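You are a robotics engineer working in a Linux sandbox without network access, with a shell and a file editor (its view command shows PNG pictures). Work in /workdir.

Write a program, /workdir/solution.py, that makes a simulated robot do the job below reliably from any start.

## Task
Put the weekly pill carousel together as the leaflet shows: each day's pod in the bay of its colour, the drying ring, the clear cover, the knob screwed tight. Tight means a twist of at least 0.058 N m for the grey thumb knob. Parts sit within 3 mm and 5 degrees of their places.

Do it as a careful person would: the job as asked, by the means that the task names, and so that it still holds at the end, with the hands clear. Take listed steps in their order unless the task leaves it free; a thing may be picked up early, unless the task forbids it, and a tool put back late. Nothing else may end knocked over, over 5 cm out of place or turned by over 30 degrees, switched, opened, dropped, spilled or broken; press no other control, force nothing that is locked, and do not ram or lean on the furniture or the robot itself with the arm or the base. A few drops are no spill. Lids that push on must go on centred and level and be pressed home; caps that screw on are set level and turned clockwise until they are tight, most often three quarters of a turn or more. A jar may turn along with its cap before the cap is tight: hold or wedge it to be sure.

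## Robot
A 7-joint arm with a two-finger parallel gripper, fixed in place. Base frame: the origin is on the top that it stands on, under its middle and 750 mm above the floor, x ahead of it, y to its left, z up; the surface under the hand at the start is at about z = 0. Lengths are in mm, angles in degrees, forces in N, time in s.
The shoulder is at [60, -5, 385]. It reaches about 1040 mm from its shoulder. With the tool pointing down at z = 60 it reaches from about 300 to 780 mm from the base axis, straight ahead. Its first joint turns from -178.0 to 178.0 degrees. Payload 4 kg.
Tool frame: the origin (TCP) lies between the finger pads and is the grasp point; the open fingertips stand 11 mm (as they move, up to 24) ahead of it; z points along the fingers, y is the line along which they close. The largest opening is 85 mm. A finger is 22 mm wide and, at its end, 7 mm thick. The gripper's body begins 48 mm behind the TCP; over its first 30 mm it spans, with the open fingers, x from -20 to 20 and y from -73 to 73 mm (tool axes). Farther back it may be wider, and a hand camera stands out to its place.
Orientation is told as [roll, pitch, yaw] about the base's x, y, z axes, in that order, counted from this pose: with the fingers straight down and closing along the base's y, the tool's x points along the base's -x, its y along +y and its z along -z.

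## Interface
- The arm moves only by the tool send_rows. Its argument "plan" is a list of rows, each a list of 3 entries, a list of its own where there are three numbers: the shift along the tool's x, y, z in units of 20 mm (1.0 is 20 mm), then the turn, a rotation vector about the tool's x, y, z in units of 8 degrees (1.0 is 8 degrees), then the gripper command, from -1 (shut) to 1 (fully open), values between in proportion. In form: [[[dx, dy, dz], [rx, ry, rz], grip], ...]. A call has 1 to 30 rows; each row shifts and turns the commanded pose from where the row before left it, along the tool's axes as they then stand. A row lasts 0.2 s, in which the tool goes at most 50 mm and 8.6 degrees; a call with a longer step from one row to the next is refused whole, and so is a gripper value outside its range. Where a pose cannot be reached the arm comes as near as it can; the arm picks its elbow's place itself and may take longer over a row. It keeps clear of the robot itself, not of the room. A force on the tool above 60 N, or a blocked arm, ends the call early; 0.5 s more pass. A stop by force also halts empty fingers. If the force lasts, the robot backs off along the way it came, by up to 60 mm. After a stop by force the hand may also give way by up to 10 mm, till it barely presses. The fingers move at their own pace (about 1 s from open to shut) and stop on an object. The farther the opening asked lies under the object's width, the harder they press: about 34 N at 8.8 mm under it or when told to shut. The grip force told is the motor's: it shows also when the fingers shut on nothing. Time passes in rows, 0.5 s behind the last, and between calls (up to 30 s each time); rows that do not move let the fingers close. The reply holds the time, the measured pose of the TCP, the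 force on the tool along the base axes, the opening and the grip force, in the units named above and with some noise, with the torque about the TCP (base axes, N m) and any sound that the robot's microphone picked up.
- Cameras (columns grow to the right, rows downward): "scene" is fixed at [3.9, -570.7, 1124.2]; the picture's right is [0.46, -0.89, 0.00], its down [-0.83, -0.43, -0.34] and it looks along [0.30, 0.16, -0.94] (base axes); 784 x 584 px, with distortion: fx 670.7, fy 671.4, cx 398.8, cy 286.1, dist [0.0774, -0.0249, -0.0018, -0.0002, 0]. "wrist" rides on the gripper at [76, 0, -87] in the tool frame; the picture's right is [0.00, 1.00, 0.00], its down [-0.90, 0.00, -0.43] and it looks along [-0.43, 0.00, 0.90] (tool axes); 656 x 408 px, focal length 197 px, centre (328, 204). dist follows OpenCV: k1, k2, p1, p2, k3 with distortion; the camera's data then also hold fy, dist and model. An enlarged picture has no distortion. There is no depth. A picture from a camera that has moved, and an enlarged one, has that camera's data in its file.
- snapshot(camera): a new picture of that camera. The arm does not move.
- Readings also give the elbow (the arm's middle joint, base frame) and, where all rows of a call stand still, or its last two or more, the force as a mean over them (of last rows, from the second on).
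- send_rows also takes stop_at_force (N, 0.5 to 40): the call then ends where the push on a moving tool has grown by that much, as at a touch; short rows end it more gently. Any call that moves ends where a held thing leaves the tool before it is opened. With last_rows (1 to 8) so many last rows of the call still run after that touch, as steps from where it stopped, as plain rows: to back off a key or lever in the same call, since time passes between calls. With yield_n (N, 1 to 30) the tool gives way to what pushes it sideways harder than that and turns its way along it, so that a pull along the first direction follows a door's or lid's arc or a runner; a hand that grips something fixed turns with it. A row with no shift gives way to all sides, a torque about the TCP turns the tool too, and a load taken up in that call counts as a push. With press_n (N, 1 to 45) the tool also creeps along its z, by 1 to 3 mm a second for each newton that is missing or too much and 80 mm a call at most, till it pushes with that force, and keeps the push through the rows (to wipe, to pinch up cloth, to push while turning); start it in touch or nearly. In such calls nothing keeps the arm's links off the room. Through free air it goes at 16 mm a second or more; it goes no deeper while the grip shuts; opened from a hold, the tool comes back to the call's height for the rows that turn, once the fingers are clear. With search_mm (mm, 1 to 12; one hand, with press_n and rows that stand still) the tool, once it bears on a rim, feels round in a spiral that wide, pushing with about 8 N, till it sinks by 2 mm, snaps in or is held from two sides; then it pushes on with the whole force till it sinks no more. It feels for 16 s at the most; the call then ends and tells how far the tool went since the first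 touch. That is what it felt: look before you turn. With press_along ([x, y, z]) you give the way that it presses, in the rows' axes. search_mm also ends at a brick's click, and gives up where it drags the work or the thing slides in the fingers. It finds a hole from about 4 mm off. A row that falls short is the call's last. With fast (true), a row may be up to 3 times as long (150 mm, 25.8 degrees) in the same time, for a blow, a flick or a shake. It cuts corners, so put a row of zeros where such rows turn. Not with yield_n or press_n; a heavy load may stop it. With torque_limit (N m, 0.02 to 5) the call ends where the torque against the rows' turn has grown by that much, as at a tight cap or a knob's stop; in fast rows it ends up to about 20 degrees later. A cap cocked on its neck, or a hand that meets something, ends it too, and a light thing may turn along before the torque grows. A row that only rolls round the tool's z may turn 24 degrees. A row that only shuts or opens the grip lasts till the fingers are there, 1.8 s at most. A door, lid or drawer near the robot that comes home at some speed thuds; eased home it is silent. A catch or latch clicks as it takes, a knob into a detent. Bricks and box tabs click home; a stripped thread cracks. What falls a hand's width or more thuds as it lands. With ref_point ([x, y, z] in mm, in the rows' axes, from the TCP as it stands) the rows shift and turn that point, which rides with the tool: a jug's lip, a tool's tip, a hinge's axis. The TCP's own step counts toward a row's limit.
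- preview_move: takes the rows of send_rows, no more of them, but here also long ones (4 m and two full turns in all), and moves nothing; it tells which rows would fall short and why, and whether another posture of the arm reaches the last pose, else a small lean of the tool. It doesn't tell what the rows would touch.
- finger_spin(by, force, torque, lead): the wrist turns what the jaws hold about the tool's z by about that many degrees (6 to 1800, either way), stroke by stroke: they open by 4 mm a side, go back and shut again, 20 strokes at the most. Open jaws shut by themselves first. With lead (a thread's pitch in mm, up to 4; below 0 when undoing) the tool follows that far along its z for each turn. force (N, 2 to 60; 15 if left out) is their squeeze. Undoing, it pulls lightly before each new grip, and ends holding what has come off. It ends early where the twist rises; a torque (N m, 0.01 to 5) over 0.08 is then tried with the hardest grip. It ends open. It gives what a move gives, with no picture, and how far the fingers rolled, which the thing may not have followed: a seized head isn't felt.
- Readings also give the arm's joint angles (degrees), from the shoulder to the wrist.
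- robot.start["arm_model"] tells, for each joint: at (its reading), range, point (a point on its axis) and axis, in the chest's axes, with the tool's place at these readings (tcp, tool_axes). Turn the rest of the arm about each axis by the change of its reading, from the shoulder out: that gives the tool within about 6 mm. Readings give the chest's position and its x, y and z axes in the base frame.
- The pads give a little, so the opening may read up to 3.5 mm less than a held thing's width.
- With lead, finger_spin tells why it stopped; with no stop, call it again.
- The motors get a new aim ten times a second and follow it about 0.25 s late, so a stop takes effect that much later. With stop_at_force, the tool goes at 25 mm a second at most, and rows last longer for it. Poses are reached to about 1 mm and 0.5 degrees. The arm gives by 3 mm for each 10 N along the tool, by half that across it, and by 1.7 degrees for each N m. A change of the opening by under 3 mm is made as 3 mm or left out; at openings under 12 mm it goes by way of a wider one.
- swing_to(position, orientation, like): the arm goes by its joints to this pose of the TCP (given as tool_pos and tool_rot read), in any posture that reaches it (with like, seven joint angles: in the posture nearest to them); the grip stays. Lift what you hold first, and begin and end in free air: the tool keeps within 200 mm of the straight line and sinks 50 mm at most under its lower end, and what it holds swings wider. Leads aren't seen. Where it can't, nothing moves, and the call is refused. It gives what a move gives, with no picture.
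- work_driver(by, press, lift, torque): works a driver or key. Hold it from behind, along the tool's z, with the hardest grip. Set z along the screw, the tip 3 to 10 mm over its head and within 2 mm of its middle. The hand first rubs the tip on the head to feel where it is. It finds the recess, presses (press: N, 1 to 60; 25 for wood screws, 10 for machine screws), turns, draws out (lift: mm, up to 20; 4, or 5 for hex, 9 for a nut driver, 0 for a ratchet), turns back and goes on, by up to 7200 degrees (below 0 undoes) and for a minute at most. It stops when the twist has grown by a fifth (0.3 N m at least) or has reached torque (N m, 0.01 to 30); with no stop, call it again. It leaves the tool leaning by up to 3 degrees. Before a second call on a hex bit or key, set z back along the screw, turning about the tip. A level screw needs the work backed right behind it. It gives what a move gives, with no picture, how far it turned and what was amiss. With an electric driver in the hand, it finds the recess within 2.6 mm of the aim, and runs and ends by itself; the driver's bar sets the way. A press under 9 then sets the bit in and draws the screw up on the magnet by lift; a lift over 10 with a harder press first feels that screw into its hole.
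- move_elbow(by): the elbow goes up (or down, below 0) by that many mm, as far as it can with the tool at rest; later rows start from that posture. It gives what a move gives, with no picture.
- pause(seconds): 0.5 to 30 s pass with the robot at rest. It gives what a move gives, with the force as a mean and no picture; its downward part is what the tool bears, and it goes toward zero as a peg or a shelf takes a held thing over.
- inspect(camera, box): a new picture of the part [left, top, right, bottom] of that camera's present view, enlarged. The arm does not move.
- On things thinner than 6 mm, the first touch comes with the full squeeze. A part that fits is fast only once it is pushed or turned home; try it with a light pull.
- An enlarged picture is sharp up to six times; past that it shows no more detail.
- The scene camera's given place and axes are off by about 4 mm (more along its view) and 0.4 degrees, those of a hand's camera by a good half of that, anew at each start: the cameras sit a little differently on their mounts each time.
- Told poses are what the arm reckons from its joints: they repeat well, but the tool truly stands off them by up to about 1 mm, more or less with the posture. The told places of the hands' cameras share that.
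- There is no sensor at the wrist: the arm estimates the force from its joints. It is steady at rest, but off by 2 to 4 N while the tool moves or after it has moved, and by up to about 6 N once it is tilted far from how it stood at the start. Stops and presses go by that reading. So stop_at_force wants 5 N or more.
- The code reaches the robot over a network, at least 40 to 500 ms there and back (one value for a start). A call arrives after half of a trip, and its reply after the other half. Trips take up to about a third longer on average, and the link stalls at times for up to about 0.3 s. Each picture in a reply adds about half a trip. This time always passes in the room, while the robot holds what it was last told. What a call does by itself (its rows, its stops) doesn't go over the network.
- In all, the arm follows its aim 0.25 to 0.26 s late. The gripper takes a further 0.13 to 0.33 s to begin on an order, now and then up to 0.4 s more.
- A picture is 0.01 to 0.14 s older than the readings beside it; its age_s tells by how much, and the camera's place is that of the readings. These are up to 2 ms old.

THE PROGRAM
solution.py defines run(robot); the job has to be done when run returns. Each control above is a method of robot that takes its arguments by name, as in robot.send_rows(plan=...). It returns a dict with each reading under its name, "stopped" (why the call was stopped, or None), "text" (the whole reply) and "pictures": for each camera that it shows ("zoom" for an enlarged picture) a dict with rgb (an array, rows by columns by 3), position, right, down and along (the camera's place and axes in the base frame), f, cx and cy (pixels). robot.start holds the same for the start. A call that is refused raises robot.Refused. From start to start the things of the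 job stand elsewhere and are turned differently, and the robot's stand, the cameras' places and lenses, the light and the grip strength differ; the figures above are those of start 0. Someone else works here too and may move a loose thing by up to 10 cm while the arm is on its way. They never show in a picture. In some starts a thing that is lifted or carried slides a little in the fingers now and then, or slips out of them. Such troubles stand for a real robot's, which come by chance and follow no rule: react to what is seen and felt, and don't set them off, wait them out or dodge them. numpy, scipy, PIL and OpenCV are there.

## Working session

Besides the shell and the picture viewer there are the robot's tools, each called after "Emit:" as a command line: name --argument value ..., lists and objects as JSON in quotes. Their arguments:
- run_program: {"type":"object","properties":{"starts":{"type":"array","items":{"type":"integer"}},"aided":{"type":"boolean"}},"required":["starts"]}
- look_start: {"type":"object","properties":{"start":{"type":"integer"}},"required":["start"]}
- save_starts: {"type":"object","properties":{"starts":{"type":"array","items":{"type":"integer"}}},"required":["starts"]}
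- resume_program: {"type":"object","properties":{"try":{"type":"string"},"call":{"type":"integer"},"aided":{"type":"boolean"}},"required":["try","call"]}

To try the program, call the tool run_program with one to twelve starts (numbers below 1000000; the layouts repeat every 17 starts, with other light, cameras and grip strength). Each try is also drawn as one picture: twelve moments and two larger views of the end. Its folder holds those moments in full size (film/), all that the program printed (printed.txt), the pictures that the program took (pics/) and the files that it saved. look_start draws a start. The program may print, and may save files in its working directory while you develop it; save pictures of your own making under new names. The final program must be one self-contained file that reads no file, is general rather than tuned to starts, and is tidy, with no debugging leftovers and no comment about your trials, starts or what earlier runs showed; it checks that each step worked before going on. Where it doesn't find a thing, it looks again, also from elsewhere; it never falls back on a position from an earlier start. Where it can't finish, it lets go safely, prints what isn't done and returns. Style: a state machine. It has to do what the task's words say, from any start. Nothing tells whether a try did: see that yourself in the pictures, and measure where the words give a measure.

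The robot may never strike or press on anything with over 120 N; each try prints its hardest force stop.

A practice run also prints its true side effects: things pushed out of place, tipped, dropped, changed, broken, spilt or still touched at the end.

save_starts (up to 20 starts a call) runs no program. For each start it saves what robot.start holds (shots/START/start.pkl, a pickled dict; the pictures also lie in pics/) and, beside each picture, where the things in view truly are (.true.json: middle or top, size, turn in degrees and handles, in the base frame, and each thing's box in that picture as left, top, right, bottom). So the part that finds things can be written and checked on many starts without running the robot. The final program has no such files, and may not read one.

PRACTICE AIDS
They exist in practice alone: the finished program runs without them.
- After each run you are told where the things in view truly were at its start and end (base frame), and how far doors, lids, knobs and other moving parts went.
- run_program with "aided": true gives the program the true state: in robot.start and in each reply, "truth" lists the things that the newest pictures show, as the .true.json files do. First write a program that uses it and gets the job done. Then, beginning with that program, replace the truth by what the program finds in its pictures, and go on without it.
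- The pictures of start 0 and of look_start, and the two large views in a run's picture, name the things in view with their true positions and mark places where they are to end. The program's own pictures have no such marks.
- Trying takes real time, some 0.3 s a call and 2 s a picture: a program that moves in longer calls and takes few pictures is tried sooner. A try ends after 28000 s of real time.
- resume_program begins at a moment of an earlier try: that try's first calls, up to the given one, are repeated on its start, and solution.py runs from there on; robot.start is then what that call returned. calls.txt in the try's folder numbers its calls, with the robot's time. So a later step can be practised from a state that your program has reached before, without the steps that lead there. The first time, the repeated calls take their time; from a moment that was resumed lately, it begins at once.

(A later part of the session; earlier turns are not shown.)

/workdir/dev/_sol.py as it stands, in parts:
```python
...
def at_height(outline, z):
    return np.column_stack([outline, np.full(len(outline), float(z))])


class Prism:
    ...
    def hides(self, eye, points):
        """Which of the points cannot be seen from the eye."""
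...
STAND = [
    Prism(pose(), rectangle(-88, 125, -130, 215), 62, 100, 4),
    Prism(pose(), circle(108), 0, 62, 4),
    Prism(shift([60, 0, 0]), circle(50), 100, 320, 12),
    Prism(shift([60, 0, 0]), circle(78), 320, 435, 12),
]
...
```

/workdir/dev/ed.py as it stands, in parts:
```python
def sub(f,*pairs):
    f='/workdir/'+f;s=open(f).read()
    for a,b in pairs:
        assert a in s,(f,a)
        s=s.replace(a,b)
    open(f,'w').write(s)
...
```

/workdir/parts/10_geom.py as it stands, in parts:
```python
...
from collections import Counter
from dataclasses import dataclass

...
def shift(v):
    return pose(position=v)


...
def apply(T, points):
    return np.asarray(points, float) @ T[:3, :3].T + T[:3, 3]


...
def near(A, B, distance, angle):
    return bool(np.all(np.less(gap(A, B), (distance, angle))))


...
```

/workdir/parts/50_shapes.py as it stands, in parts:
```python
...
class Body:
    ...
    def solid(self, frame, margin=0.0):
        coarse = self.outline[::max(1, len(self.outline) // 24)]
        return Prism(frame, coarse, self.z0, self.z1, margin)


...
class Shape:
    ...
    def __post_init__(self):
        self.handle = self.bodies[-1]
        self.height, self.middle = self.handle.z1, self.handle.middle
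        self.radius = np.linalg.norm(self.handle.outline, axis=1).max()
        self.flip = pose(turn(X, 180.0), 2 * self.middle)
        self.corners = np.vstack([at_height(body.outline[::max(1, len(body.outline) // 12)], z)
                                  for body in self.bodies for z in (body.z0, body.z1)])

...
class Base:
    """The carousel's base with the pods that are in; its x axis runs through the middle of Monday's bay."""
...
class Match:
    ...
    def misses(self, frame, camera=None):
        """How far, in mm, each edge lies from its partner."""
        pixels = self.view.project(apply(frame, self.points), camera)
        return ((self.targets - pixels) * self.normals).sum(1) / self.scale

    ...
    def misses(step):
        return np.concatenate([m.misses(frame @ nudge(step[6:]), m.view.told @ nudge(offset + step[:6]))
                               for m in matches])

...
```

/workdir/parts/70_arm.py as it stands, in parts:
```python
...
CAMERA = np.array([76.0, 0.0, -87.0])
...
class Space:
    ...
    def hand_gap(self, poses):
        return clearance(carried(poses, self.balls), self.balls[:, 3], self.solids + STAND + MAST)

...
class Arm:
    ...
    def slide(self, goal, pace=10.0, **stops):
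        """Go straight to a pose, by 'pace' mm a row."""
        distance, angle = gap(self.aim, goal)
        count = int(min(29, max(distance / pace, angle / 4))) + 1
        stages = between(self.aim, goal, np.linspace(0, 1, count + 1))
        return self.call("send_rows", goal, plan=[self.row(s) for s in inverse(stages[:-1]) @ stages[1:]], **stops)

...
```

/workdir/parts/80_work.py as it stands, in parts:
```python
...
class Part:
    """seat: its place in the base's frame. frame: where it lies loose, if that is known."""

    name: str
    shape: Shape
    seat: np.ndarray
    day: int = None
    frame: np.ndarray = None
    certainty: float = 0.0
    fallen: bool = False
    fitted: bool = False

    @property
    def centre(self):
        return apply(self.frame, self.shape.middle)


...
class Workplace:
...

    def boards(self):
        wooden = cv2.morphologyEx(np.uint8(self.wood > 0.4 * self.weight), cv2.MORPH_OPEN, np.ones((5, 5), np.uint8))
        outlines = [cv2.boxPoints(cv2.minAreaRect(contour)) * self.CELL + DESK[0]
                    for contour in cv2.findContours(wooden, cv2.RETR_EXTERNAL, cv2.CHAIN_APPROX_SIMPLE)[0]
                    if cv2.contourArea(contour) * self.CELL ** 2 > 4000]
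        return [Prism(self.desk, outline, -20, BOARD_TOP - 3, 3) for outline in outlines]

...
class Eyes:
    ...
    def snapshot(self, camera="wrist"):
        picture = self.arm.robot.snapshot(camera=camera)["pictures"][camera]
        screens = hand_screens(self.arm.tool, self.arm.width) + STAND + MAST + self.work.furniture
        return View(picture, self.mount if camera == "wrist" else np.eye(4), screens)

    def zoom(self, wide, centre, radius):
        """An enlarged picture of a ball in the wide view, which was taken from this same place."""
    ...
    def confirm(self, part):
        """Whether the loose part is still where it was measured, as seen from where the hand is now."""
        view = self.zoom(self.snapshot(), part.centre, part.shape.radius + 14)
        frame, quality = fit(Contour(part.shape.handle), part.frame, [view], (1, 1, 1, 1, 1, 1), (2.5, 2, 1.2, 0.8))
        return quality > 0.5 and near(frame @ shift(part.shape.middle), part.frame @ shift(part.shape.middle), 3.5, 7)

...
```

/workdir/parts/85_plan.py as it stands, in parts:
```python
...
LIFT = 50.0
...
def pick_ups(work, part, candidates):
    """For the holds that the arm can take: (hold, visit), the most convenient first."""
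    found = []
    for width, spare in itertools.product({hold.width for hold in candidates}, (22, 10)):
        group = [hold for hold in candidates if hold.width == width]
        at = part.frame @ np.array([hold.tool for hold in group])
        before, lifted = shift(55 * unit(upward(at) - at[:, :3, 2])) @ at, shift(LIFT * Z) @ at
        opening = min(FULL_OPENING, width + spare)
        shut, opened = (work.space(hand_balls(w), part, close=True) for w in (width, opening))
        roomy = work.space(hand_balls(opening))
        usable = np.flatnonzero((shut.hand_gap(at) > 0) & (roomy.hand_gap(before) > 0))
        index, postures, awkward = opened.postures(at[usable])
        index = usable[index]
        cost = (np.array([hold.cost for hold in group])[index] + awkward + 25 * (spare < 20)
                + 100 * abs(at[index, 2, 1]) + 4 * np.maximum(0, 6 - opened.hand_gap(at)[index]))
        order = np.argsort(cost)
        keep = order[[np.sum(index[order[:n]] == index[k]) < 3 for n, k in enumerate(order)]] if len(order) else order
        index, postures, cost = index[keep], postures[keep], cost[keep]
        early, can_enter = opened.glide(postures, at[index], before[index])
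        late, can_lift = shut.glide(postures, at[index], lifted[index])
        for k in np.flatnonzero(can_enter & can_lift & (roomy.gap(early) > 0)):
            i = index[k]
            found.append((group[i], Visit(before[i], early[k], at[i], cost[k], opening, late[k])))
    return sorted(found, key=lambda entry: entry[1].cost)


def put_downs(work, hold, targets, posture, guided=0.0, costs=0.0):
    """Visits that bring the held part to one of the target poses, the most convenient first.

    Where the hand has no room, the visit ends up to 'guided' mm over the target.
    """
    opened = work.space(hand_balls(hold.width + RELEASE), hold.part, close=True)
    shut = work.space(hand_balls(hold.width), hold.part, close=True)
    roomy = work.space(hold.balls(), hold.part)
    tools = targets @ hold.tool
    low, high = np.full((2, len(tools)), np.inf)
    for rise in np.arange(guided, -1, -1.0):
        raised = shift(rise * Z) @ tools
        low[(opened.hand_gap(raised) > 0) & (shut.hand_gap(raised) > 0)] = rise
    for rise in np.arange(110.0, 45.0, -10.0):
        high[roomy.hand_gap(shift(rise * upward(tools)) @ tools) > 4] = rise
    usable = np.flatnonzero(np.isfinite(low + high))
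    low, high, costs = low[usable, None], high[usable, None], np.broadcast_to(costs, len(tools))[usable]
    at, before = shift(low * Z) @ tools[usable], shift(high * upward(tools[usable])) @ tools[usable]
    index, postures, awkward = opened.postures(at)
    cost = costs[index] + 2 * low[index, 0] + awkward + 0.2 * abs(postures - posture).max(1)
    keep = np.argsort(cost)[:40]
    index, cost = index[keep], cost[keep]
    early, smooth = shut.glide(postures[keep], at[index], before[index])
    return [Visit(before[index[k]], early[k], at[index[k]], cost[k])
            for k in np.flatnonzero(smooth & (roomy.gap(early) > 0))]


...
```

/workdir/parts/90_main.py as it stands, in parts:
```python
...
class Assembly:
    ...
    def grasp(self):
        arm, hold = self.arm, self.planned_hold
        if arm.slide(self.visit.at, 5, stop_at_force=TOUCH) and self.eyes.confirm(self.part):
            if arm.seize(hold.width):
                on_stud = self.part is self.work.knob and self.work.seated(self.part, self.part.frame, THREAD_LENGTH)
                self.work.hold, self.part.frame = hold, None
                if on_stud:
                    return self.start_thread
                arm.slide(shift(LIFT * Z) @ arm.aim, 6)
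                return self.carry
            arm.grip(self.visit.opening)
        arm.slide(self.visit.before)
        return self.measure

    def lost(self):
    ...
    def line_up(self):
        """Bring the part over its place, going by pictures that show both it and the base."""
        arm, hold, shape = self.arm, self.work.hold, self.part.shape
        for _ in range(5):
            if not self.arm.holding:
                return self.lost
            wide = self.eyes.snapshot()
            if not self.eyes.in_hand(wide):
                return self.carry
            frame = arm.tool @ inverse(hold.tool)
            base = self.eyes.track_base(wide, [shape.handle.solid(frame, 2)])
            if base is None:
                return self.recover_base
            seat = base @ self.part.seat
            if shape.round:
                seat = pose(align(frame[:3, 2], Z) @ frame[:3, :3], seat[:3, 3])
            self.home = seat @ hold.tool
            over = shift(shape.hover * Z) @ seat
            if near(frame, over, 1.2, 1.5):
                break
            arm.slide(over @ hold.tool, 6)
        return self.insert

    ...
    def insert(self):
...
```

```bash
cd /workdir/dev; cat > /tmp/e.py <<'EOF'
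from ed import *
sub('parts/50_shapes.py',
("""        self.corners = np.vstack([at_height(body.outline[::max(1, len(body.outline) // 12)], z)
""","""        self.corners = np.vstack([at_height(body.outline[::4 if self.round else 1], z)
"""))
sub('parts/10_geom.py',("from dataclasses import dataclass","from dataclasses import dataclass, field"))
sub('parts/80_work.py',
('''    """seat: its place in the base's frame. frame: where it lies loose, if that is known."""
''','''    """One thing to be put on the base.

    seat: its place in the base's frame.
    frame: where it lies loose, if that is known.
    misses: tool poses from which it could not be taken.
    """
'''),
("""    fitted: bool = False

    @property
    def centre""","""    fitted: bool = False
    misses: list = field(default_factory=list)

    @property
    def centre"""),
("""    def boards(self):
""",'''    def hidden(self, part, eye):
        """Whether the furniture keeps much of a loose part from a camera at that place."""
        rim = apply(part.frame, at_height(part.shape.handle.outline, part.shape.middle[2]))
        return np.any([solid.hides(eye, rim) for solid in self.furniture + STAND], 0).mean() > 0.3

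    def boards(self):
'''),
('''        """Whether the loose part is still where it was measured, as seen from where the hand is now."""
        view = self.zoom(self.snapshot(), part.centre, part.shape.radius + 14)
''','''        """False if the view from where the hand is now shows that the loose part is not where it was measured."""
        wide = self.snapshot()
        if self.work.hidden(part, wide.eye):
            return True
        view = self.zoom(wide, part.centre, part.shape.radius + 14)
'''))
sub('parts/85_plan.py',
("""        index, postures, awkward = opened.postures(at[usable])
        index = usable[index]
        cost = (np.array([hold.cost for hold in group])[index] + awkward + 25 * (spare < 20)
                + 100 * abs(at[index, 2, 1]) + 4 * np.maximum(0, 6 - opened.hand_gap(at)[index]))
""","""        drawbacks = np.array([group[i].cost + 60 * work.hidden(part, apply(at[i], CAMERA))
                              + 40 * sum(near(at[i], miss, 8, 20) for miss in part.misses) for i in usable])
        index, postures, awkward = opened.postures(at[usable])
        index, drawbacks = usable[index], drawbacks[index]
        cost = (drawbacks + awkward + 25 * (spare < 20) + 100 * abs(at[index, 2, 1])
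                + 4 * np.maximum(0, 6 - opened.hand_gap(at)[index]))
"""),
("""    for rise in np.arange(110.0, 45.0, -10.0):
""","""    overhead = Base.STUD_TOP + 30 - targets[:, 2, 3].max(initial=0)
    for rise in sorted(np.arange(LIFT, 125.0, 10.0), key=lambda rise: -abs(rise - overhead)):
"""),
("""    Where the hand has no room, the visit ends up to 'guided' mm over the target.
""","""    A visit begins higher than the base's post, if it can.
    Where the hand has no room, it ends up to 'guided' mm over the target.
"""))
sub('parts/90_main.py',
("""        arm.slide(self.visit.before)
        return self.measure
""","""        self.part.misses.append(self.visit.at)
        arm.slide(self.visit.before)
        return self.measure
"""),
("""            if base is None:
                return self.recover_base
""","""            if base is None:
                arm.slide(shift(20 * Z) @ self.visit.before)
                return self.recover_base
"""))
EOF
python3 - <<'EOF'
import sys; sys.path.insert(0,'/workdir/dev'); exec(open('/tmp/e.py').read())
EOF
cd /workdir; python3 dev/build.py dev/x_log.py; python3 dev/lint.py; cat dev/common.py dev/load.py; grep -l plan_transfers dev/t*.py; ls runs | tr '\n' ' '
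```

```text
unused globals set()
unused attrs {'SWIVELS'}
long [535, 1270, 1410, 1734] lines 1950
import pickle,numpy as np,json,cv2
from scipy.spatial.transform import Rotation as Rot
np.set_printoptions(precision=2,suppress=True,linewidth=170)
ROOM={}
for s in (1,4,5,8,9,10,12,14,15): ROOM[s]=(330,663,0)
for s in (0,6): ROOM[s]=(663,-230,-90)
for s in (2,3,7): ROOM[s]=(737.5,200.5,-45)
ROOM[11]=(663,270,-90);ROOM[13]=(613,-380,-90);ROOM[16]=(663,-330,-90)
def Rz(a): return Rot.from_euler('z',a,degrees=True).as_matrix()
def start(s): return pickle.load(open(f'/workdir/shots/{s}/start.pkl','rb'))
def truth(s):
    a={}
    for c in ('scene','wrist'):
        a.update({t['name']:t for t in json.load(open(f'/workdir/shots/{s}/pics/000_{c}.true.json'))['things']})
    return a
def proj(c,P):
    d=np.asarray(P,float)-c['position'];z=d@c['along'];z=np.where(z>1,z,np.nan)
    x=d@c['right']/z;y=d@c['down']/z
    if 'dist' in c:
        k1,k2,p1,p2,k3=c['dist'];r=x*x+y*y;g=1+k1*r+k2*r*r+k3*r**3
        x,y=x*g+2*p1*x*y+p2*(r+2*x*x),y*g+p1*(r+2*y*y)+2*p2*x*y
        x=np.where(r<3,x,np.nan)
    return np.nan_to_num(np.stack([c['cx']+c['f']*x,c['cy']+c.get('fy',c['f'])*y],-1),nan=-9)
def ortho(c,T,z,x0,x1,y0,y1,res,grid=100):
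    X,Y=np.meshgrid(np.arange(x0,x1,res),np.arange(y1,y0,-res))
    P=np.stack([X,Y,X*0+z],-1)@Rz(T[2]).T+[T[0],T[1],0]
    u=proj(c,P).astype(np.float32)
    im=cv2.remap(np.ascontiguousarray(c['rgb'][:,:,::-1]),u[...,0],u[...,1],cv2.INTER_LINEAR)
    im=(255*(im/255.)**.7).astype(np.uint8)
    if grid:
        for x in range(int(np.ceil(x0/grid)*grid),int(x1),grid):
            i=int((x-x0)/res);im[::4,i]=(0,255,255);cv2.putText(im,str(x),(i+2,10),0,.35,(0,255,255))
        for y in range(int(np.ceil(y0/grid)*grid)+grid,int(y1),grid):
            i=int((y1-y)/res);im[i,::4]=(0,255,255);cv2.putText(im,str(y),(2,i-2),0,.35,(0,255,255))
    return im
import glob
def pics(run,n=None):
    out=[]
    for f in sorted(glob.glob(f'/workdir/runs/{run}/pics/*.png'),key=lambda f:int(f.split("/")[-1].split("_")[0]))[:n]:
        p={k:(np.array(v) if isinstance(v,list) else v) for k,v in json.load(open(f[:-3]+'json')).items()}
        p['rgb']=cv2.imread(f)[:,:,::-1].copy();p['name']=f.split('/')[-1][:-4]
        if 'dist' not in p:
            Rc=np.c_[p['right'],p['down'],p['along']];Rt=np.c_[[0,1,0],[-.9021,0,-.4314],[-.4314,0,.9021]]
            R=Rot.from_matrix(Rc@Rt.T).as_matrix();T=np.eye(4);T[:3,:3]=R;T[:3,3]=p['position']-R@[75,0,-87.5];p['tool']=T
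        out.append(p)
    return out
def show(im,g=.75): return (255*(im[:,:,::-1]/255.)**g).astype(np.uint8).copy()
def dots(im,U,col=(255,0,255),r=1):
    for u in U:
        if np.isfinite(u).all() and abs(u).max()<5000: cv2.circle(im,tuple(int(x) for x in u*16),int(16*r),col,-1,cv2.LINE_AA,4)
    return im
def sheet(ims,n,name='a',sc=1):
    h=max(i.shape[0] for i in ims);w=max(i.shape[1] for i in ims)
    ims=[np.pad(i,((0,h-i.shape[0]),(0,w-i.shape[1]),(0,0))) for i in ims]
    ims+= [ims[0]*0]*(-len(ims)%n)
    im=np.vstack([np.hstack(ims[i:i+n]) for i in range(0,len(ims),n)])
    cv2.imwrite(f'/workdir/v/{name}.png',cv2.resize(im,None,fx=sc,fy=sc,interpolation=cv2.INTER_AREA))
def pic(run,n):
    f=sorted(glob.glob(f'/workdir/runs/{run}/pics/*.png'),key=lambda f:int(f.split('/')[-1].split('_')[0]))[1+n]
    p={k:(np.array(v) if isinstance(v,list) else v) for k,v in json.load(open(f[:-3]+'json')).items()}
    p['rgb']=cv2.imread(f)[:,:,::-1].copy()
    Rc=np.c_[p['right'],p['down'],p['along']];Rt=np.c_[[0,1,0],[-.9021,0,-.4314],[-.4314,0,.9021]]
    R=Rot.from_matrix(Rc@Rt.T).as_matrix();T=np.eye(4);T[:3,:3]=R;T[:3,3]=p['position']-R@[75,0,-87.5];p['tool']=T
    return p
def state(run,k=-1): return pickle.load(open(sorted(glob.glob(f'/workdir/runs/{run}/state*.pkl'),key=lambda f:int(f.split('state')[-1][:-4]))[k],'rb'))
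import glob,types,sys
def load(upto='99'):
    src=''.join(open(f).read() for f in sorted(glob.glob('/workdir/parts/*.py')) if f.split('/')[-1][:2]<=upto)
    open('/workdir/dev/_sol.py','w').write(src)
    import importlib,_sol
    return importlib.reload(_sol)
dev/t10.py
002_start0 003_start1 004_start8 006_start0 006_start11 006_start12 006_start13 006_start5 006_start9 007_start34 007_start35 007_start36 007_start37 007_start38 007_start39 007_start40 007_start41 007_start42 008_start44 008_start45 008_start48 008_start49 008_start50 008_start54 009_start42 010_start42 010_start46 011_start42 011_start46 012_start52 012_start8 013_start42 013_start46 013_start52 013_start8 014_start46 015_start46 016_start46 017_start46 018_start46 019_start46 020_start102 020_start104 020_start105 020_start106 
```

Emit:
run_program --starts '[121,107,108,109,111,112,113,115,116,117,118]' --aided true

```text
start 121: the program ran to its end; ended at 1204 s after 654 calls; force stops 0; side effects: none; picture: runs/021_start121/film.png
truly, at the start (base frame, mm): pill carousel base middle [644.0, -143.0, 40.0], turned -48.0 degrees; monday pod middle [588.0, 39.0, 23.0], turned -127.0 degrees; tuesday pod middle [379.0, 60.0, 26.0], turned -37.0 degrees; wednesday pod middle [511.0, -323.0, 17.0], turned -9.0 degrees; thursday pod middle [459.0, 5.0, 26.0], turned -63.0 degrees; friday pod middle [604.0, 135.0, 17.0], turned 133.0 degrees; saturday pod middle [524.0, -205.0, 17.0], turned 46.0 degrees; sunday pod middle [218.0, -18.0, 17.0], turned 175.0 degrees; drying ring middle [724.0, -317.0, 22.0], turned -169.0 degrees; clear cover middle [761.0, -522.0, 27.0], turned -41.0 degrees; grey thumb knob middle [593.0, -396.0, 9.0], turned 10.0 degrees; pod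 board middle [428.0, 46.0, 5.0], turned -45.0 degrees; cover board middle [823.0, -314.0, 6.0], turned -46.0 degrees
truly, at the end (base frame, mm): pill carousel base middle [644.0, -143.0, 40.0], turned -48.0 degrees; monday pod middle [607.0, -176.0, 31.0], turned -139.0 degrees; tuesday pod middle [595.0, -134.0, 31.0], turned 171.0 degrees; wednesday pod middle [620.0, -99.0, 31.0], turned 119.0 degrees; thursday pod middle [663.0, -97.0, 31.0], turned 67.0 degrees; friday pod middle [691.0, -129.0, 31.0], turned 16.0 degrees; saturday pod middle [685.0, -172.0, 31.0], turned -35.0 degrees; sunday pod middle [647.0, -193.0, 31.0], turned -87.0 degrees; drying ring middle [644.0, -144.0, 37.0], turned -169.0 degrees; clear cover middle [504.0, -66.0, 29.0], turned -29.0 degrees; grey thumb knob middle [593.0, -396.0, 9.0], turned 10.0 degrees; pod board middle [428.0, 46.0, 5.0], turned -45.0 degrees; upper organiser drawer middle [678.0, 256.0, 67.0], slid to 0.0 (shut 0.0, open 130.0); desk organiser middle [737.0, 201.0, 55.0], turned -45.0 degrees; clear tape middle [290.0, 128.0, 9.0]; cover board middle [823.0, -314.0, 6.0], turned -46.0 degrees
truly, parts that move: upper organiser drawer slides from 0 (shut) to 130 (open) mm: 0 at the start, 0 to 0 on the way, 0 at the end; lower organiser drawer slides from 0 (shut) to 130 (open) mm: 1.5 at the start, 1.5 to 1.5 on the way, 1.5 at the end
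Not done: the cover, the knob

start 107: the program ran to its end; ended at 795 s after 449 calls; force stops 0; side effects: none; picture: runs/021_start107/film.png
truly, at the start (base frame, mm): pill carousel base middle [499.0, 345.0, 40.0], turned 10.0 degrees; monday pod middle [177.0, 427.0, 26.0], turned 144.0 degrees; tuesday pod middle [128.0, 313.0, 26.0], turned 23.0 degrees; wednesday pod middle [913.0, 206.0, 26.0], turned -53.0 degrees; thursday pod middle [381.0, 481.0, 17.0], turned -89.0 degrees; friday pod middle [401.0, 79.0, 17.0], turned -157.0 degrees; saturday pod middle [351.0, 370.0, 22.0], turned 123.0 degrees; sunday pod middle [398.0, 188.0, 17.0], turned -89.0 degrees; drying ring middle [492.0, 183.0, 12.0], turned -104.0 degrees; clear cover middle [729.0, 399.0, 30.0], turned 93.0 degrees; grey thumb knob middle [568.0, 196.0, 9.0], turned 34.0 degrees; upper organiser drawer middle [248.0, 660.0, 67.0], slid to 0.0 (shut 0.0, open 130.0); desk organiser middle [330.0, 663.0, 55.0], turned 0.0 degrees; lower organiser drawer middle [248.0, 659.0, 17.0], slid to 1.5 (shut 0.0, open 130.0); pod board middle [229.0, 324.0, 5.0], turned -2.0 degrees; clear tape middle [64.0, 296.0, 9.0]
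truly, at the end (base frame, mm): pill carousel base middle [496.0, 344.0, 40.0], turned 9.0 degrees; monday pod middle [505.0, 295.0, 31.0], turned -80.0 degrees; tuesday pod middle [464.0, 307.0, 31.0], turned -132.0 degrees; wednesday pod middle [447.0, 348.0, 31.0], turned 177.0 degrees; thursday pod middle [468.0, 384.0, 31.0], turned 125.0 degrees; friday pod middle [510.0, 392.0, 31.0], turned 73.0 degrees; saturday pod middle [542.0, 363.0, 31.0], turned 22.0 degrees; sunday pod middle [540.0, 319.0, 31.0], turned -29.0 degrees; drying ring middle [496.0, 344.0, 37.0], turned -94.0 degrees; clear cover middle [496.0, 344.0, 48.0], turned 57.0 degrees; grey thumb knob middle [496.0, 344.0, 80.0], turned 38.0 degrees; upper organiser drawer middle [248.0, 660.0, 67.0], slid to 0.0 (shut 0.0, open 130.0); desk organiser middle [330.0, 663.0, 55.0], turned 0.0 degrees; pod board middle [229.0, 324.0, 5.0], turned -2.0 degrees; lower organiser drawer middle [248.0, 659.0, 17.0], slid to 1.5 (shut 0.0, open 130.0); carousel leaflet middle [709.0, 629.0, 134.0], turned 0.0 degrees
truly, parts that move: upper organiser drawer slides from 0 (shut) to 130 (open) mm: 0 at the start, 0 to 0 on the way, 0 at the end; lower organiser drawer slides from 0 (shut) to 130 (open) mm: 1.5 at the start, 1.5 to 1.5 on the way, 1.5 at the end; binder clip jaw turns from 0 (shut) to 40 (open) degrees: -0 at the start, -0 to -0 on the way, -0 at the end

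start 108: the program ran to its end; ended at 861 s after 513 calls; force stops 0; side effects: none; picture: runs/021_start108/film.png
truly, at the start (base frame, mm): pill carousel base middle [384.0, -406.0, 40.0], turned -98.0 degrees; monday pod middle [413.0, -253.0, 20.0], turned 166.0 degrees; tuesday pod middle [448.0, -38.0, 22.0], turned 173.0 degrees; wednesday pod middle [442.0, -768.0, 26.0], turned 137.0 degrees; thursday pod middle [320.0, -26.0, 26.0], turned 165.0 degrees; friday pod middle [158.0, -330.0, 17.0], turned -39.0 degrees; saturday pod middle [210.0, -199.0, 26.0], turned -5.0 degrees; sunday pod middle [482.0, -142.0, 17.0], turned -104.0 degrees; drying ring middle [234.0, -504.0, 12.0], turned -73.0 degrees; clear cover middle [405.0, -612.0, 31.0], turned -103.0 degrees; grey thumb knob middle [199.0, -746.0, 15.0], turned -171.0 degrees; binder clip middle [250.0, -828.0, 398.0], turned -10.0 degrees; binder clip jaw middle [249.0, -835.0, 406.0], turned to -0.0 degrees (shut 0.0, open 40.0)
truly, at the end (base frame, mm): pill carousel base middle [386.0, -401.0, 40.0], turned -101.0 degrees; monday pod middle [338.0, -391.0, 31.0], turned 169.0 degrees; tuesday pod middle [363.0, -356.0, 31.0], turned 117.0 degrees; wednesday pod middle [407.0, -355.0, 31.0], turned 66.0 degrees; thursday pod middle [434.0, -389.0, 31.0], turned 15.0 degrees; friday pod middle [426.0, -431.0, 31.0], turned -37.0 degrees; saturday pod middle [388.0, -451.0, 31.0], turned -88.0 degrees; sunday pod middle [348.0, -433.0, 31.0], turned -139.0 degrees; drying ring middle [386.0, -401.0, 37.0], turned -63.0 degrees; clear cover middle [386.0, -401.0, 48.0], turned -99.0 degrees; grey thumb knob middle [386.0, -401.0, 80.0], turned -157.0 degrees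; upper organiser drawer middle [660.0, -148.0, 67.0], slid to 0.0 (shut 0.0, open 130.0); desk organiser middle [663.0, -230.0, 55.0], turned -90.0 degrees; pod board middle [297.0, -119.0, 5.0], turned -93.0 degrees; lower organiser drawer middle [659.0, -148.0, 17.0], slid to 1.5 (shut 0.0, open 130.0); clear tape middle [296.0, 36.0, 9.0]
truly, parts that move: binder clip jaw turns from 0 (shut) to 40 (open) degrees: -0 at the start, -0 to -0 on the way, -0 at the end; upper organiser drawer slides from 0 (shut) to 130 (open) mm: 0 at the start, 0 to 0 on the way, 0 at the end; lower organiser drawer slides from 0 (shut) to 130 (open) mm: 1.5 at the start, 1.5 to 1.5 on the way, 1.5 at the end

start 109: the program ran to its end; ended at 1012 s after 575 calls; force stops 0; side effects: none; picture: runs/021_start109/film.png
truly, at the start (base frame, mm): pill carousel base middle [634.0, -131.0, 40.0], turned -47.0 degrees; monday pod middle [340.0, -166.0, 17.0], turned -62.0 degrees; tuesday pod middle [568.0, 178.0, 17.0], turned 31.0 degrees; wednesday pod middle [642.0, -300.0, 17.0], turned 135.0 degrees; thursday pod middle [381.0, 11.0, 26.0], turned 60.0 degrees; friday pod middle [462.0, -325.0, 17.0], turned 28.0 degrees; saturday pod middle [413.0, 158.0, 17.0], turned -167.0 degrees; sunday pod middle [545.0, 1.0, 26.0], turned -174.0 degrees; drying ring middle [547.0, -375.0, 12.0], turned 162.0 degrees; clear cover middle [930.0, -397.0, 31.0], turned -161.0 degrees; grey thumb knob middle [594.0, -463.0, 9.0], turned -61.0 degrees; pod board middle [433.0, 4.0, 5.0], turned -45.0 degrees
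truly, at the end (base frame, mm): pill carousel base middle [634.0, -131.0, 40.0], turned -47.0 degrees; monday pod middle [598.0, -165.0, 31.0], turned -138.0 degrees; tuesday pod middle [585.0, -123.0, 31.0], turned 171.0 degrees; wednesday pod middle [609.0, -88.0, 31.0], turned 120.0 degrees; thursday pod middle [653.0, -84.0, 31.0], turned 68.0 degrees; friday pod middle [681.0, -116.0, 31.0], turned 17.0 degrees; saturday pod middle [676.0, -159.0, 31.0], turned -34.0 degrees; sunday pod middle [638.0, -181.0, 31.0], turned -86.0 degrees; drying ring middle [633.0, -131.0, 37.0], turned -162.0 degrees; clear cover middle [454.0, -152.0, 28.0], turned -111.0 degrees; grey thumb knob middle [594.0, -463.0, 9.0], turned -61.0 degrees; pod board middle [433.0, 4.0, 5.0], turned -45.0 degrees; clear tape middle [290.0, 128.0, 9.0]; cover board middle [840.0, -348.0, 5.0], turned -46.0 degrees
truly, parts that move: upper organiser drawer slides from 0 (shut) to 130 (open) mm: 0 at the start, 0 to 0 on the way, 0 at the end; lower organiser drawer slides from 0 (shut) to 130 (open) mm: 1.5 at the start, 1.5 to 1.5 on the way, 1.5 at the end; binder clip jaw turns from 0 (shut) to 40 (open) degrees: -0 at the start, -0 to -0 on the way, -0 at the end
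Not done: the cover, the knob

start 111: the program ran to its end; ended at 813 s after 470 calls; force stops 0; side effects: none; picture: runs/021_start111/film.png
truly, at the start (base frame, mm): pill carousel base middle [508.0, 364.0, 40.0], turned 10.0 degrees; monday pod middle [396.0, 78.0, 17.0], turned -53.0 degrees; tuesday pod middle [232.0, 222.0, 26.0], turned -69.0 degrees; wednesday pod middle [765.0, 120.0, 23.0], turned -146.0 degrees; thursday pod middle [356.0, 443.0, 23.0], turned -3.0 degrees; friday pod middle [323.0, 317.0, 26.0], turned 101.0 degrees; saturday pod middle [535.0, 171.0, 17.0], turned 15.0 degrees; sunday pod middle [131.0, 544.0, 17.0], turned -14.0 degrees; drying ring middle [982.0, 214.0, 12.0], turned -157.0 degrees; clear cover middle [829.0, 385.0, 31.0], turned -104.0 degrees; grey thumb knob middle [648.0, 166.0, 18.0], turned -71.0 degrees
truly, at the end (base frame, mm): pill carousel base middle [508.0, 364.0, 40.0], turned 10.0 degrees; monday pod middle [517.0, 315.0, 31.0], turned -80.0 degrees; tuesday pod middle [475.0, 327.0, 31.0], turned -132.0 degrees; wednesday pod middle [458.0, 367.0, 31.0], turned 177.0 degrees; thursday pod middle [479.0, 404.0, 31.0], turned 125.0 degrees; friday pod middle [521.0, 413.0, 31.0], turned 74.0 degrees; saturday pod middle [554.0, 383.0, 31.0], turned 23.0 degrees; sunday pod middle [551.0, 340.0, 31.0], turned -29.0 degrees; drying ring middle [507.0, 364.0, 37.0], turned -31.0 degrees; clear cover middle [508.0, 364.0, 48.0], turned -85.0 degrees; grey thumb knob middle [508.0, 364.0, 80.0], turned -45.0 degrees; desk organiser middle [330.0, 663.0, 55.0], turned 0.0 degrees; upper organiser drawer middle [248.0, 660.0, 67.0], slid to 0.0 (shut 0.0, open 130.0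); lower organiser drawer middle [248.0, 659.0, 17.0], slid to 1.5 (shut 0.0, open 130.0); pod board middle [226.0, 341.0, 5.0], turned -8.0 degrees; carousel leaflet middle [711.0, 604.0, 134.0], turned 1.0 degrees
truly, parts that move: binder clip jaw turns from 0 (shut) to 40 (open) degrees: -0 at the start, -0 to -0 on the way, -0 at the end; upper organiser drawer slides from 0 (shut) to 130 (open) mm: 0 at the start, 0 to 0 on the way, 0 at the end; lower organiser drawer slides from 0 (shut) to 130 (open) mm: 1.5 at the start, 1.5 to 1.5 on the way, 1.5 at the end

start 112: the program ran to its end; ended at 778 s after 469 calls; force stops 0; side effects: none; picture: runs/021_start112/film.png
truly, at the start (base frame, mm): pill carousel base middle [531.0, 346.0, 40.0], turned -29.0 degrees; monday pod middle [143.0, 310.0, 26.0], turned 13.0 degrees; tuesday pod middle [172.0, 209.0, 26.0], turned 78.0 degrees; wednesday pod middle [364.0, 290.0, 17.0], turned 129.0 degrees; thursday pod middle [96.0, 507.0, 17.0], turned 45.0 degrees; friday pod middle [305.0, 507.0, 17.0], turned 4.0 degrees; saturday pod middle [325.0, 88.0, 17.0], turned -94.0 degrees; sunday pod middle [202.0, 516.0, 17.0], turned -9.0 degrees; drying ring middle [885.0, 118.0, 12.0], turned 35.0 degrees; clear cover middle [822.0, 406.0, 31.0], turned 17.0 degrees; grey thumb knob middle [721.0, 129.0, 9.0], turned -139.0 degrees
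truly, at the end (base frame, mm): pill carousel base middle [530.0, 346.0, 40.0], turned -28.0 degrees; monday pod middle [506.0, 302.0, 31.0], turned -118.0 degrees; tuesday pod middle [481.0, 337.0, 31.0], turned -170.0 degrees; wednesday pod middle [493.0, 380.0, 31.0], turned 139.0 degrees; thursday pod middle [532.0, 395.0, 31.0], turned 87.0 degrees; friday pod middle [570.0, 374.0, 31.0], turned 36.0 degrees; saturday pod middle [578.0, 332.0, 31.0], turned -15.0 degrees; sunday pod middle [549.0, 299.0, 31.0], turned -67.0 degrees; drying ring middle [530.0, 345.0, 37.0], turned 34.0 degrees; clear cover middle [530.0, 345.0, 48.0], turned -57.0 degrees; grey thumb knob middle [530.0, 346.0, 80.0], turned -98.0 degrees; pod board middle [197.0, 331.0, 5.0], turned 1.0 degrees; upper organiser drawer middle [248.0, 660.0, 67.0], slid to 0.0 (shut 0.0, open 130.0); desk organiser middle [330.0, 663.0, 55.0], turned 0.0 degrees; lower organiser drawer middle [248.0, 659.0, 17.0], slid to 1.5 (shut 0.0, open 130.0); carousel leaflet middle [680.0, 628.0, 134.0], turned 0.0 degrees
truly, parts that move: upper organiser drawer slides from 0 (shut) to 130 (open) mm: 0 at the start, 0 to 0 on the way, 0 at the end; lower organiser drawer slides from 0 (shut) to 130 (open) mm: 1.5 at the start, 1.5 to 1.5 on the way, 1.5 at the end; binder clip jaw turns from 0 (shut) to 40 (open) degrees: -0 at the start, -0 to -0 on the way, -0 at the end

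start 113: the program ran to its end; ended at 801 s after 437 calls; force stops 0; side effects: none; picture: runs/021_start113/film.png
truly, at the start (base frame, mm): pill carousel base middle [337.0, 118.0, 40.0], turned -90.0 degrees; monday pod middle [511.0, 269.0, 17.0], turned -152.0 degrees; tuesday pod middle [377.0, 477.0, 26.0], turned -70.0 degrees; wednesday pod middle [157.0, 69.0, 17.0], turned 29.0 degrees; thursday pod middle [339.0, 253.0, 17.0], turned 16.0 degrees; friday pod middle [206.0, 205.0, 17.0], turned -4.0 degrees; saturday pod middle [190.0, 324.0, 26.0], turned -159.0 degrees; sunday pod middle [299.0, 448.0, 26.0], turned -144.0 degrees; clear cover middle [386.0, -195.0, 31.0], turned -118.0 degrees; grey thumb knob middle [252.0, -353.0, 9.0], turned -28.0 degrees; upper organiser drawer middle [660.0, 352.0, 67.0], slid to 0.0 (shut 0.0, open 130.0); pod board middle [306.0, 387.0, 5.0], turned -80.0 degrees; desk organiser middle [663.0, 270.0, 55.0], turned -90.0 degrees; lower organiser drawer middle [659.0, 352.0, 17.0], slid to 1.5 (shut 0.0, open 130.0); clear tape middle [296.0, 536.0, 9.0]; white plastic pouch middle [297.0, 602.0, 6.0]
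truly, at the end (base frame, mm): pill carousel base middle [337.0, 118.0, 40.0], turned -90.0 degrees; monday pod middle [286.0, 118.0, 31.0], turned -180.0 degrees; tuesday pod middle [306.0, 158.0, 31.0], turned 129.0 degrees; wednesday pod middle [349.0, 167.0, 31.0], turned 78.0 degrees; thursday pod middle [382.0, 139.0, 31.0], turned 26.0 degrees; friday pod middle [382.0, 97.0, 31.0], turned -26.0 degrees; saturday pod middle [349.0, 70.0, 31.0], turned -77.0 degrees; sunday pod middle [307.0, 78.0, 31.0], turned -128.0 degrees; drying ring middle [164.0, -227.0, 21.0], turned 62.0 degrees; clear cover middle [386.0, -195.0, 31.0], turned -118.0 degrees; grey thumb knob middle [252.0, -353.0, 9.0], turned -28.0 degrees; cover board middle [307.0, -191.0, 5.0], turned -83.0 degrees; carousel leaflet middle [618.0, -95.0, 134.0], turned -89.0 degrees
truly, parts that move: upper organiser drawer slides from 0 (shut) to 130 (open) mm: 0 at the start, 0 to 0 on the way, 0 at the end; lower organiser drawer slides from 0 (shut) to 130 (open) mm: 1.5 at the start, 1.5 to 1.5 on the way, 1.5 at the end; binder clip jaw turns from 0 (shut) to 40 (open) degrees: -0 at the start, -0 to -0 on the way, -0 at the end
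Not done: the drying ring, the cover, the knob

start 115: the program ran to its end; ended at 846 s after 498 calls; force stops 0; side effects: none; picture: runs/021_start115/film.png
truly, at the start (base frame, mm): pill carousel base middle [351.0, -522.0, 40.0], turned -106.0 degrees; monday pod middle [388.0, -278.0, 26.0], turned 146.0 degrees; tuesday pod middle [96.0, -235.0, 17.0], turned 71.0 degrees; wednesday pod middle [137.0, -443.0, 17.0], turned 97.0 degrees; thursday pod middle [287.0, -317.0, 26.0], turned 94.0 degrees; friday pod middle [539.0, -169.0, 17.0], turned -129.0 degrees; saturday pod middle [72.0, -637.0, 17.0], turned -45.0 degrees; sunday pod middle [206.0, -289.0, 26.0], turned 60.0 degrees; drying ring middle [233.0, -751.0, 22.0], turned 158.0 degrees; clear cover middle [345.0, -797.0, 32.0], turned 61.0 degrees; grey thumb knob middle [-6.0, -731.0, 9.0], turned 149.0 degrees; pod board middle [285.0, -270.0, 5.0], turned -90.0 degrees; cover board middle [256.0, -843.0, 6.0], turned -109.0 degrees
truly, at the end (base frame, mm): pill carousel base middle [344.0, -517.0, 40.0], turned -107.0 degrees; monday pod middle [296.0, -502.0, 31.0], turned 163.0 degrees; tuesday pod middle [326.0, -472.0, 31.0], turned 112.0 degrees; wednesday pod middle [368.0, -473.0, 31.0], turned 61.0 degrees; thursday pod middle [394.0, -509.0, 31.0], turned 10.0 degrees; friday pod middle [380.0, -551.0, 31.0], turned -43.0 degrees; saturday pod middle [341.0, -567.0, 31.0], turned -94.0 degrees; sunday pod middle [303.0, -545.0, 31.0], turned -145.0 degrees; drying ring middle [344.0, -518.0, 37.0], turned 173.0 degrees; clear cover middle [345.0, -518.0, 48.0], turned 32.0 degrees; grey thumb knob middle [344.0, -517.0, 80.0], turned 166.0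 degrees; pod board middle [285.0, -270.0, 5.0], turned -90.0 degrees; upper organiser drawer middle [610.0, -298.0, 67.0], slid to 0.0 (shut 0.0, open 130.0); desk organiser middle [613.0, -380.0, 55.0], turned -90.0 degrees; lower organiser drawer middle [609.0, -298.0, 17.0], slid to 1.5 (shut 0.0, open 130.0); carousel leaflet middle [578.0, -730.0, 134.0], turned -90.0 degrees
truly, parts that move: upper organiser drawer slides from 0 (shut) to 130 (open) mm: 0 at the start, 0 to 0 on the way, 0 at the end; lower organiser drawer slides from 0 (shut) to 130 (open) mm: 1.5 at the start, 1.5 to 1.5 on the way, 1.5 at the end; binder clip jaw turns from 0 (shut) to 40 (open) degrees: -0 at the start, -0 to -0 on the way, -0 at the end

start 116: the program ran to its end; ended at 959 s after 522 calls; force stops 0; side effects: none; picture: runs/021_start116/film.png
truly, at the start (base frame, mm): pill carousel base middle [502.0, 385.0, 40.0], turned 8.0 degrees; monday pod middle [345.0, 523.0, 17.0], turned -76.0 degrees; tuesday pod middle [222.0, 251.0, 26.0], turned -76.0 degrees; wednesday pod middle [644.0, 219.0, 28.0], turned 106.0 degrees; thursday pod middle [237.0, 522.0, 17.0], turned 116.0 degrees; friday pod middle [538.0, 207.0, 17.0], turned 54.0 degrees; saturday pod middle [396.0, 121.0, 17.0], turned 144.0 degrees; sunday pod middle [369.0, 354.0, 22.0], turned 177.0 degrees; drying ring middle [819.0, 74.0, 12.0], turned -152.0 degrees; clear cover middle [704.0, 443.0, 31.0], turned 0.0 degrees; grey thumb knob middle [766.0, 196.0, 20.0], turned 119.0 degrees; pod board middle [254.0, 358.0, 5.0], turned -4.0 degrees; clear tape middle [64.0, 296.0, 9.0]
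truly, at the end (base frame, mm): pill carousel base middle [502.0, 375.0, 40.0], turned 5.0 degrees; monday pod middle [506.0, 326.0, 31.0], turned -86.0 degrees; tuesday pod middle [466.0, 340.0, 31.0], turned -136.0 degrees; wednesday pod middle [453.0, 382.0, 31.0], turned 172.0 degrees; thursday pod middle [477.0, 418.0, 31.0], turned 121.0 degrees; friday pod middle [520.0, 421.0, 31.0], turned 69.0 degrees; saturday pod middle [549.0, 390.0, 31.0], turned 18.0 degrees; sunday pod middle [543.0, 347.0, 31.0], turned -33.0 degrees; drying ring middle [502.0, 375.0, 37.0], turned -114.0 degrees; clear cover middle [503.0, 375.0, 48.0], turned -26.0 degrees; grey thumb knob middle [502.0, 375.0, 80.0], turned 95.0 degrees; desk organiser middle [330.0, 663.0, 55.0], turned 0.0 degrees; upper organiser drawer middle [248.0, 660.0, 67.0], slid to 0.0 (shut 0.0, open 130.0); lower organiser drawer middle [248.0, 659.0, 17.0], slid to 1.5 (shut 0.0, open 130.0); pod board middle [254.0, 358.0, 5.0], turned -4.0 degrees; carousel leaflet middle [680.0, 628.0, 134.0], turned 0.0 degrees
truly, parts that move: upper organiser drawer slides from 0 (shut) to 130 (open) mm: 0 at the start, 0 to 0 on the way, 0 at the end; lower organiser drawer slides from 0 (shut) to 130 (open) mm: 1.5 at the start, 1.5 to 1.5 on the way, 1.5 at the end; binder clip jaw turns from 0 (shut) to 40 (open) degrees: -0 at the start, -0 to -0 on the way, -0 at the end

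start 117: the program ran to its end; ended at 932 s after 504 calls; force stops 0; side effects: none; picture: runs/021_start117/film.png
truly, at the start (base frame, mm): pill carousel base middle [490.0, 391.0, 40.0], turned -19.0 degrees; monday pod middle [41.0, 444.0, 17.0], turned -42.0 degrees; tuesday pod middle [249.0, 391.0, 26.0], turned 179.0 degrees; wednesday pod middle [652.0, 302.0, 22.0], turned -56.0 degrees; thursday pod middle [327.0, 518.0, 17.0], turned -128.0 degrees; friday pod middle [192.0, 201.0, 26.0], turned 78.0 degrees; saturday pod middle [433.0, 147.0, 17.0], turned -16.0 degrees; sunday pod middle [344.0, 98.0, 17.0], turned -131.0 degrees; drying ring middle [602.0, 215.0, 12.0], turned -120.0 degrees; clear cover middle [854.0, 339.0, 31.0], turned 11.0 degrees; grey thumb knob middle [609.0, 51.0, 9.0], turned -134.0 degrees
truly, at the end (base frame, mm): pill carousel base middle [490.0, 392.0, 40.0], turned -20.0 degrees; monday pod middle [472.0, 344.0, 31.0], turned -110.0 degrees; tuesday pod middle [443.0, 376.0, 31.0], turned -161.0 degrees; wednesday pod middle [448.0, 418.0, 31.0], turned 147.0 degrees; thursday pod middle [484.0, 441.0, 31.0], turned 96.0 degrees; friday pod middle [526.0, 427.0, 31.0], turned 44.0 degrees; saturday pod middle [539.0, 385.0, 31.0], turned -7.0 degrees; sunday pod middle [515.0, 348.0, 31.0], turned -58.0 degrees; drying ring middle [490.0, 391.0, 37.0], turned -110.0 degrees; clear cover middle [490.0, 392.0, 48.0], turned 24.0 degrees; grey thumb knob middle [490.0, 392.0, 80.0], turned -75.0 degrees; desk organiser middle [330.0, 663.0, 55.0], turned 0.0 degrees; upper organiser drawer middle [248.0, 660.0, 67.0], slid to 0.0 (shut 0.0, open 130.0); pod board middle [244.0, 305.0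, 5.0], turned 1.0 degrees; lower organiser drawer middle [248.0, 659.0, 17.0], slid to 1.5 (shut 0.0, open 130.0); carousel leaflet middle [715.0, 622.0, 134.0], turned 0.0 degrees
truly, parts that move: upper organiser drawer slides from 0 (shut) to 130 (open) mm: 0 at the start, 0 to 0 on the way, 0 at the end; lower organiser drawer slides from 0 (shut) to 130 (open) mm: 1.5 at the start, 1.5 to 1.5 on the way, 1.5 at the end; binder clip jaw turns from 0 (shut) to 40 (open) degrees: -0 at the start, -0 to -0 on the way, -0 at the end

start 118: the program ran to its end; ended at 846 s after 483 calls; force stops 0; side effects: none; picture: runs/021_start118/film.png
truly, at the start (base frame, mm): pill carousel base middle [361.0, -507.0, 40.0], turned -102.0 degrees; monday pod middle [270.0, -340.0, 22.0], turned 128.0 degrees; tuesday pod middle [350.0, -332.0, 24.0], turned -170.0 degrees; wednesday pod middle [198.0, -567.0, 17.0], turned 39.0 degrees; thursday pod middle [512.0, -398.0, 17.0], turned -99.0 degrees; friday pod middle [505.0, -173.0, 17.0], turned 19.0 degrees; saturday pod middle [123.0, -207.0, 17.0], turned 60.0 degrees; sunday pod middle [365.0, -143.0, 26.0], turned -55.0 degrees; drying ring middle [364.0, -633.0, 17.0], turned 175.0 degrees; clear cover middle [382.0, -820.0, 32.0], turned -128.0 degrees; grey thumb knob middle [127.0, -664.0, 9.0], turned 0.0 degrees
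truly, at the end (base frame, mm): pill carousel base middle [411.0, -465.0, 40.0], turned -104.0 degrees; monday pod middle [363.0, -453.0, 31.0], turned 166.0 degrees; tuesday pod middle [391.0, -420.0, 31.0], turned 116.0 degrees; wednesday pod middle [434.0, -420.0, 31.0], turned 63.0 degrees; thursday pod middle [461.0, -455.0, 31.0], turned 12.0 degrees; friday pod middle [450.0, -496.0, 31.0], turned -39.0 degrees; saturday pod middle [411.0, -516.0, 31.0], turned -91.0 degrees; sunday pod middle [371.0, -495.0, 31.0], turned -143.0 degrees; drying ring middle [412.0, -464.0, 37.0], turned 161.0 degrees; clear cover middle [412.0, -464.0, 48.0], turned -97.0 degrees; grey thumb knob middle [411.0, -465.0, 80.0], turned 37.0 degrees; pod board middle [335.0, -220.0, 5.0], turned -90.0 degrees; upper organiser drawer middle [660.0, -248.0, 67.0], slid to 0.0 (shut 0.0, open 130.0); desk organiser middle [663.0, -330.0, 55.0], turned -90.0 degrees; lower organiser drawer middle [659.0, -248.0, 17.0], slid to 1.5 (shut 0.0, open 130.0); clear tape middle [296.0, -64.0, 9.0]
truly, parts that move: upper organiser drawer slides from 0 (shut) to 130 (open) mm: 0 at the start, 0 to 0 on the way, 0 at the end; lower organiser drawer slides from 0 (shut) to 130 (open) mm: 1.5 at the start, 1.5 to 1.5 on the way, 1.5 at the end
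```

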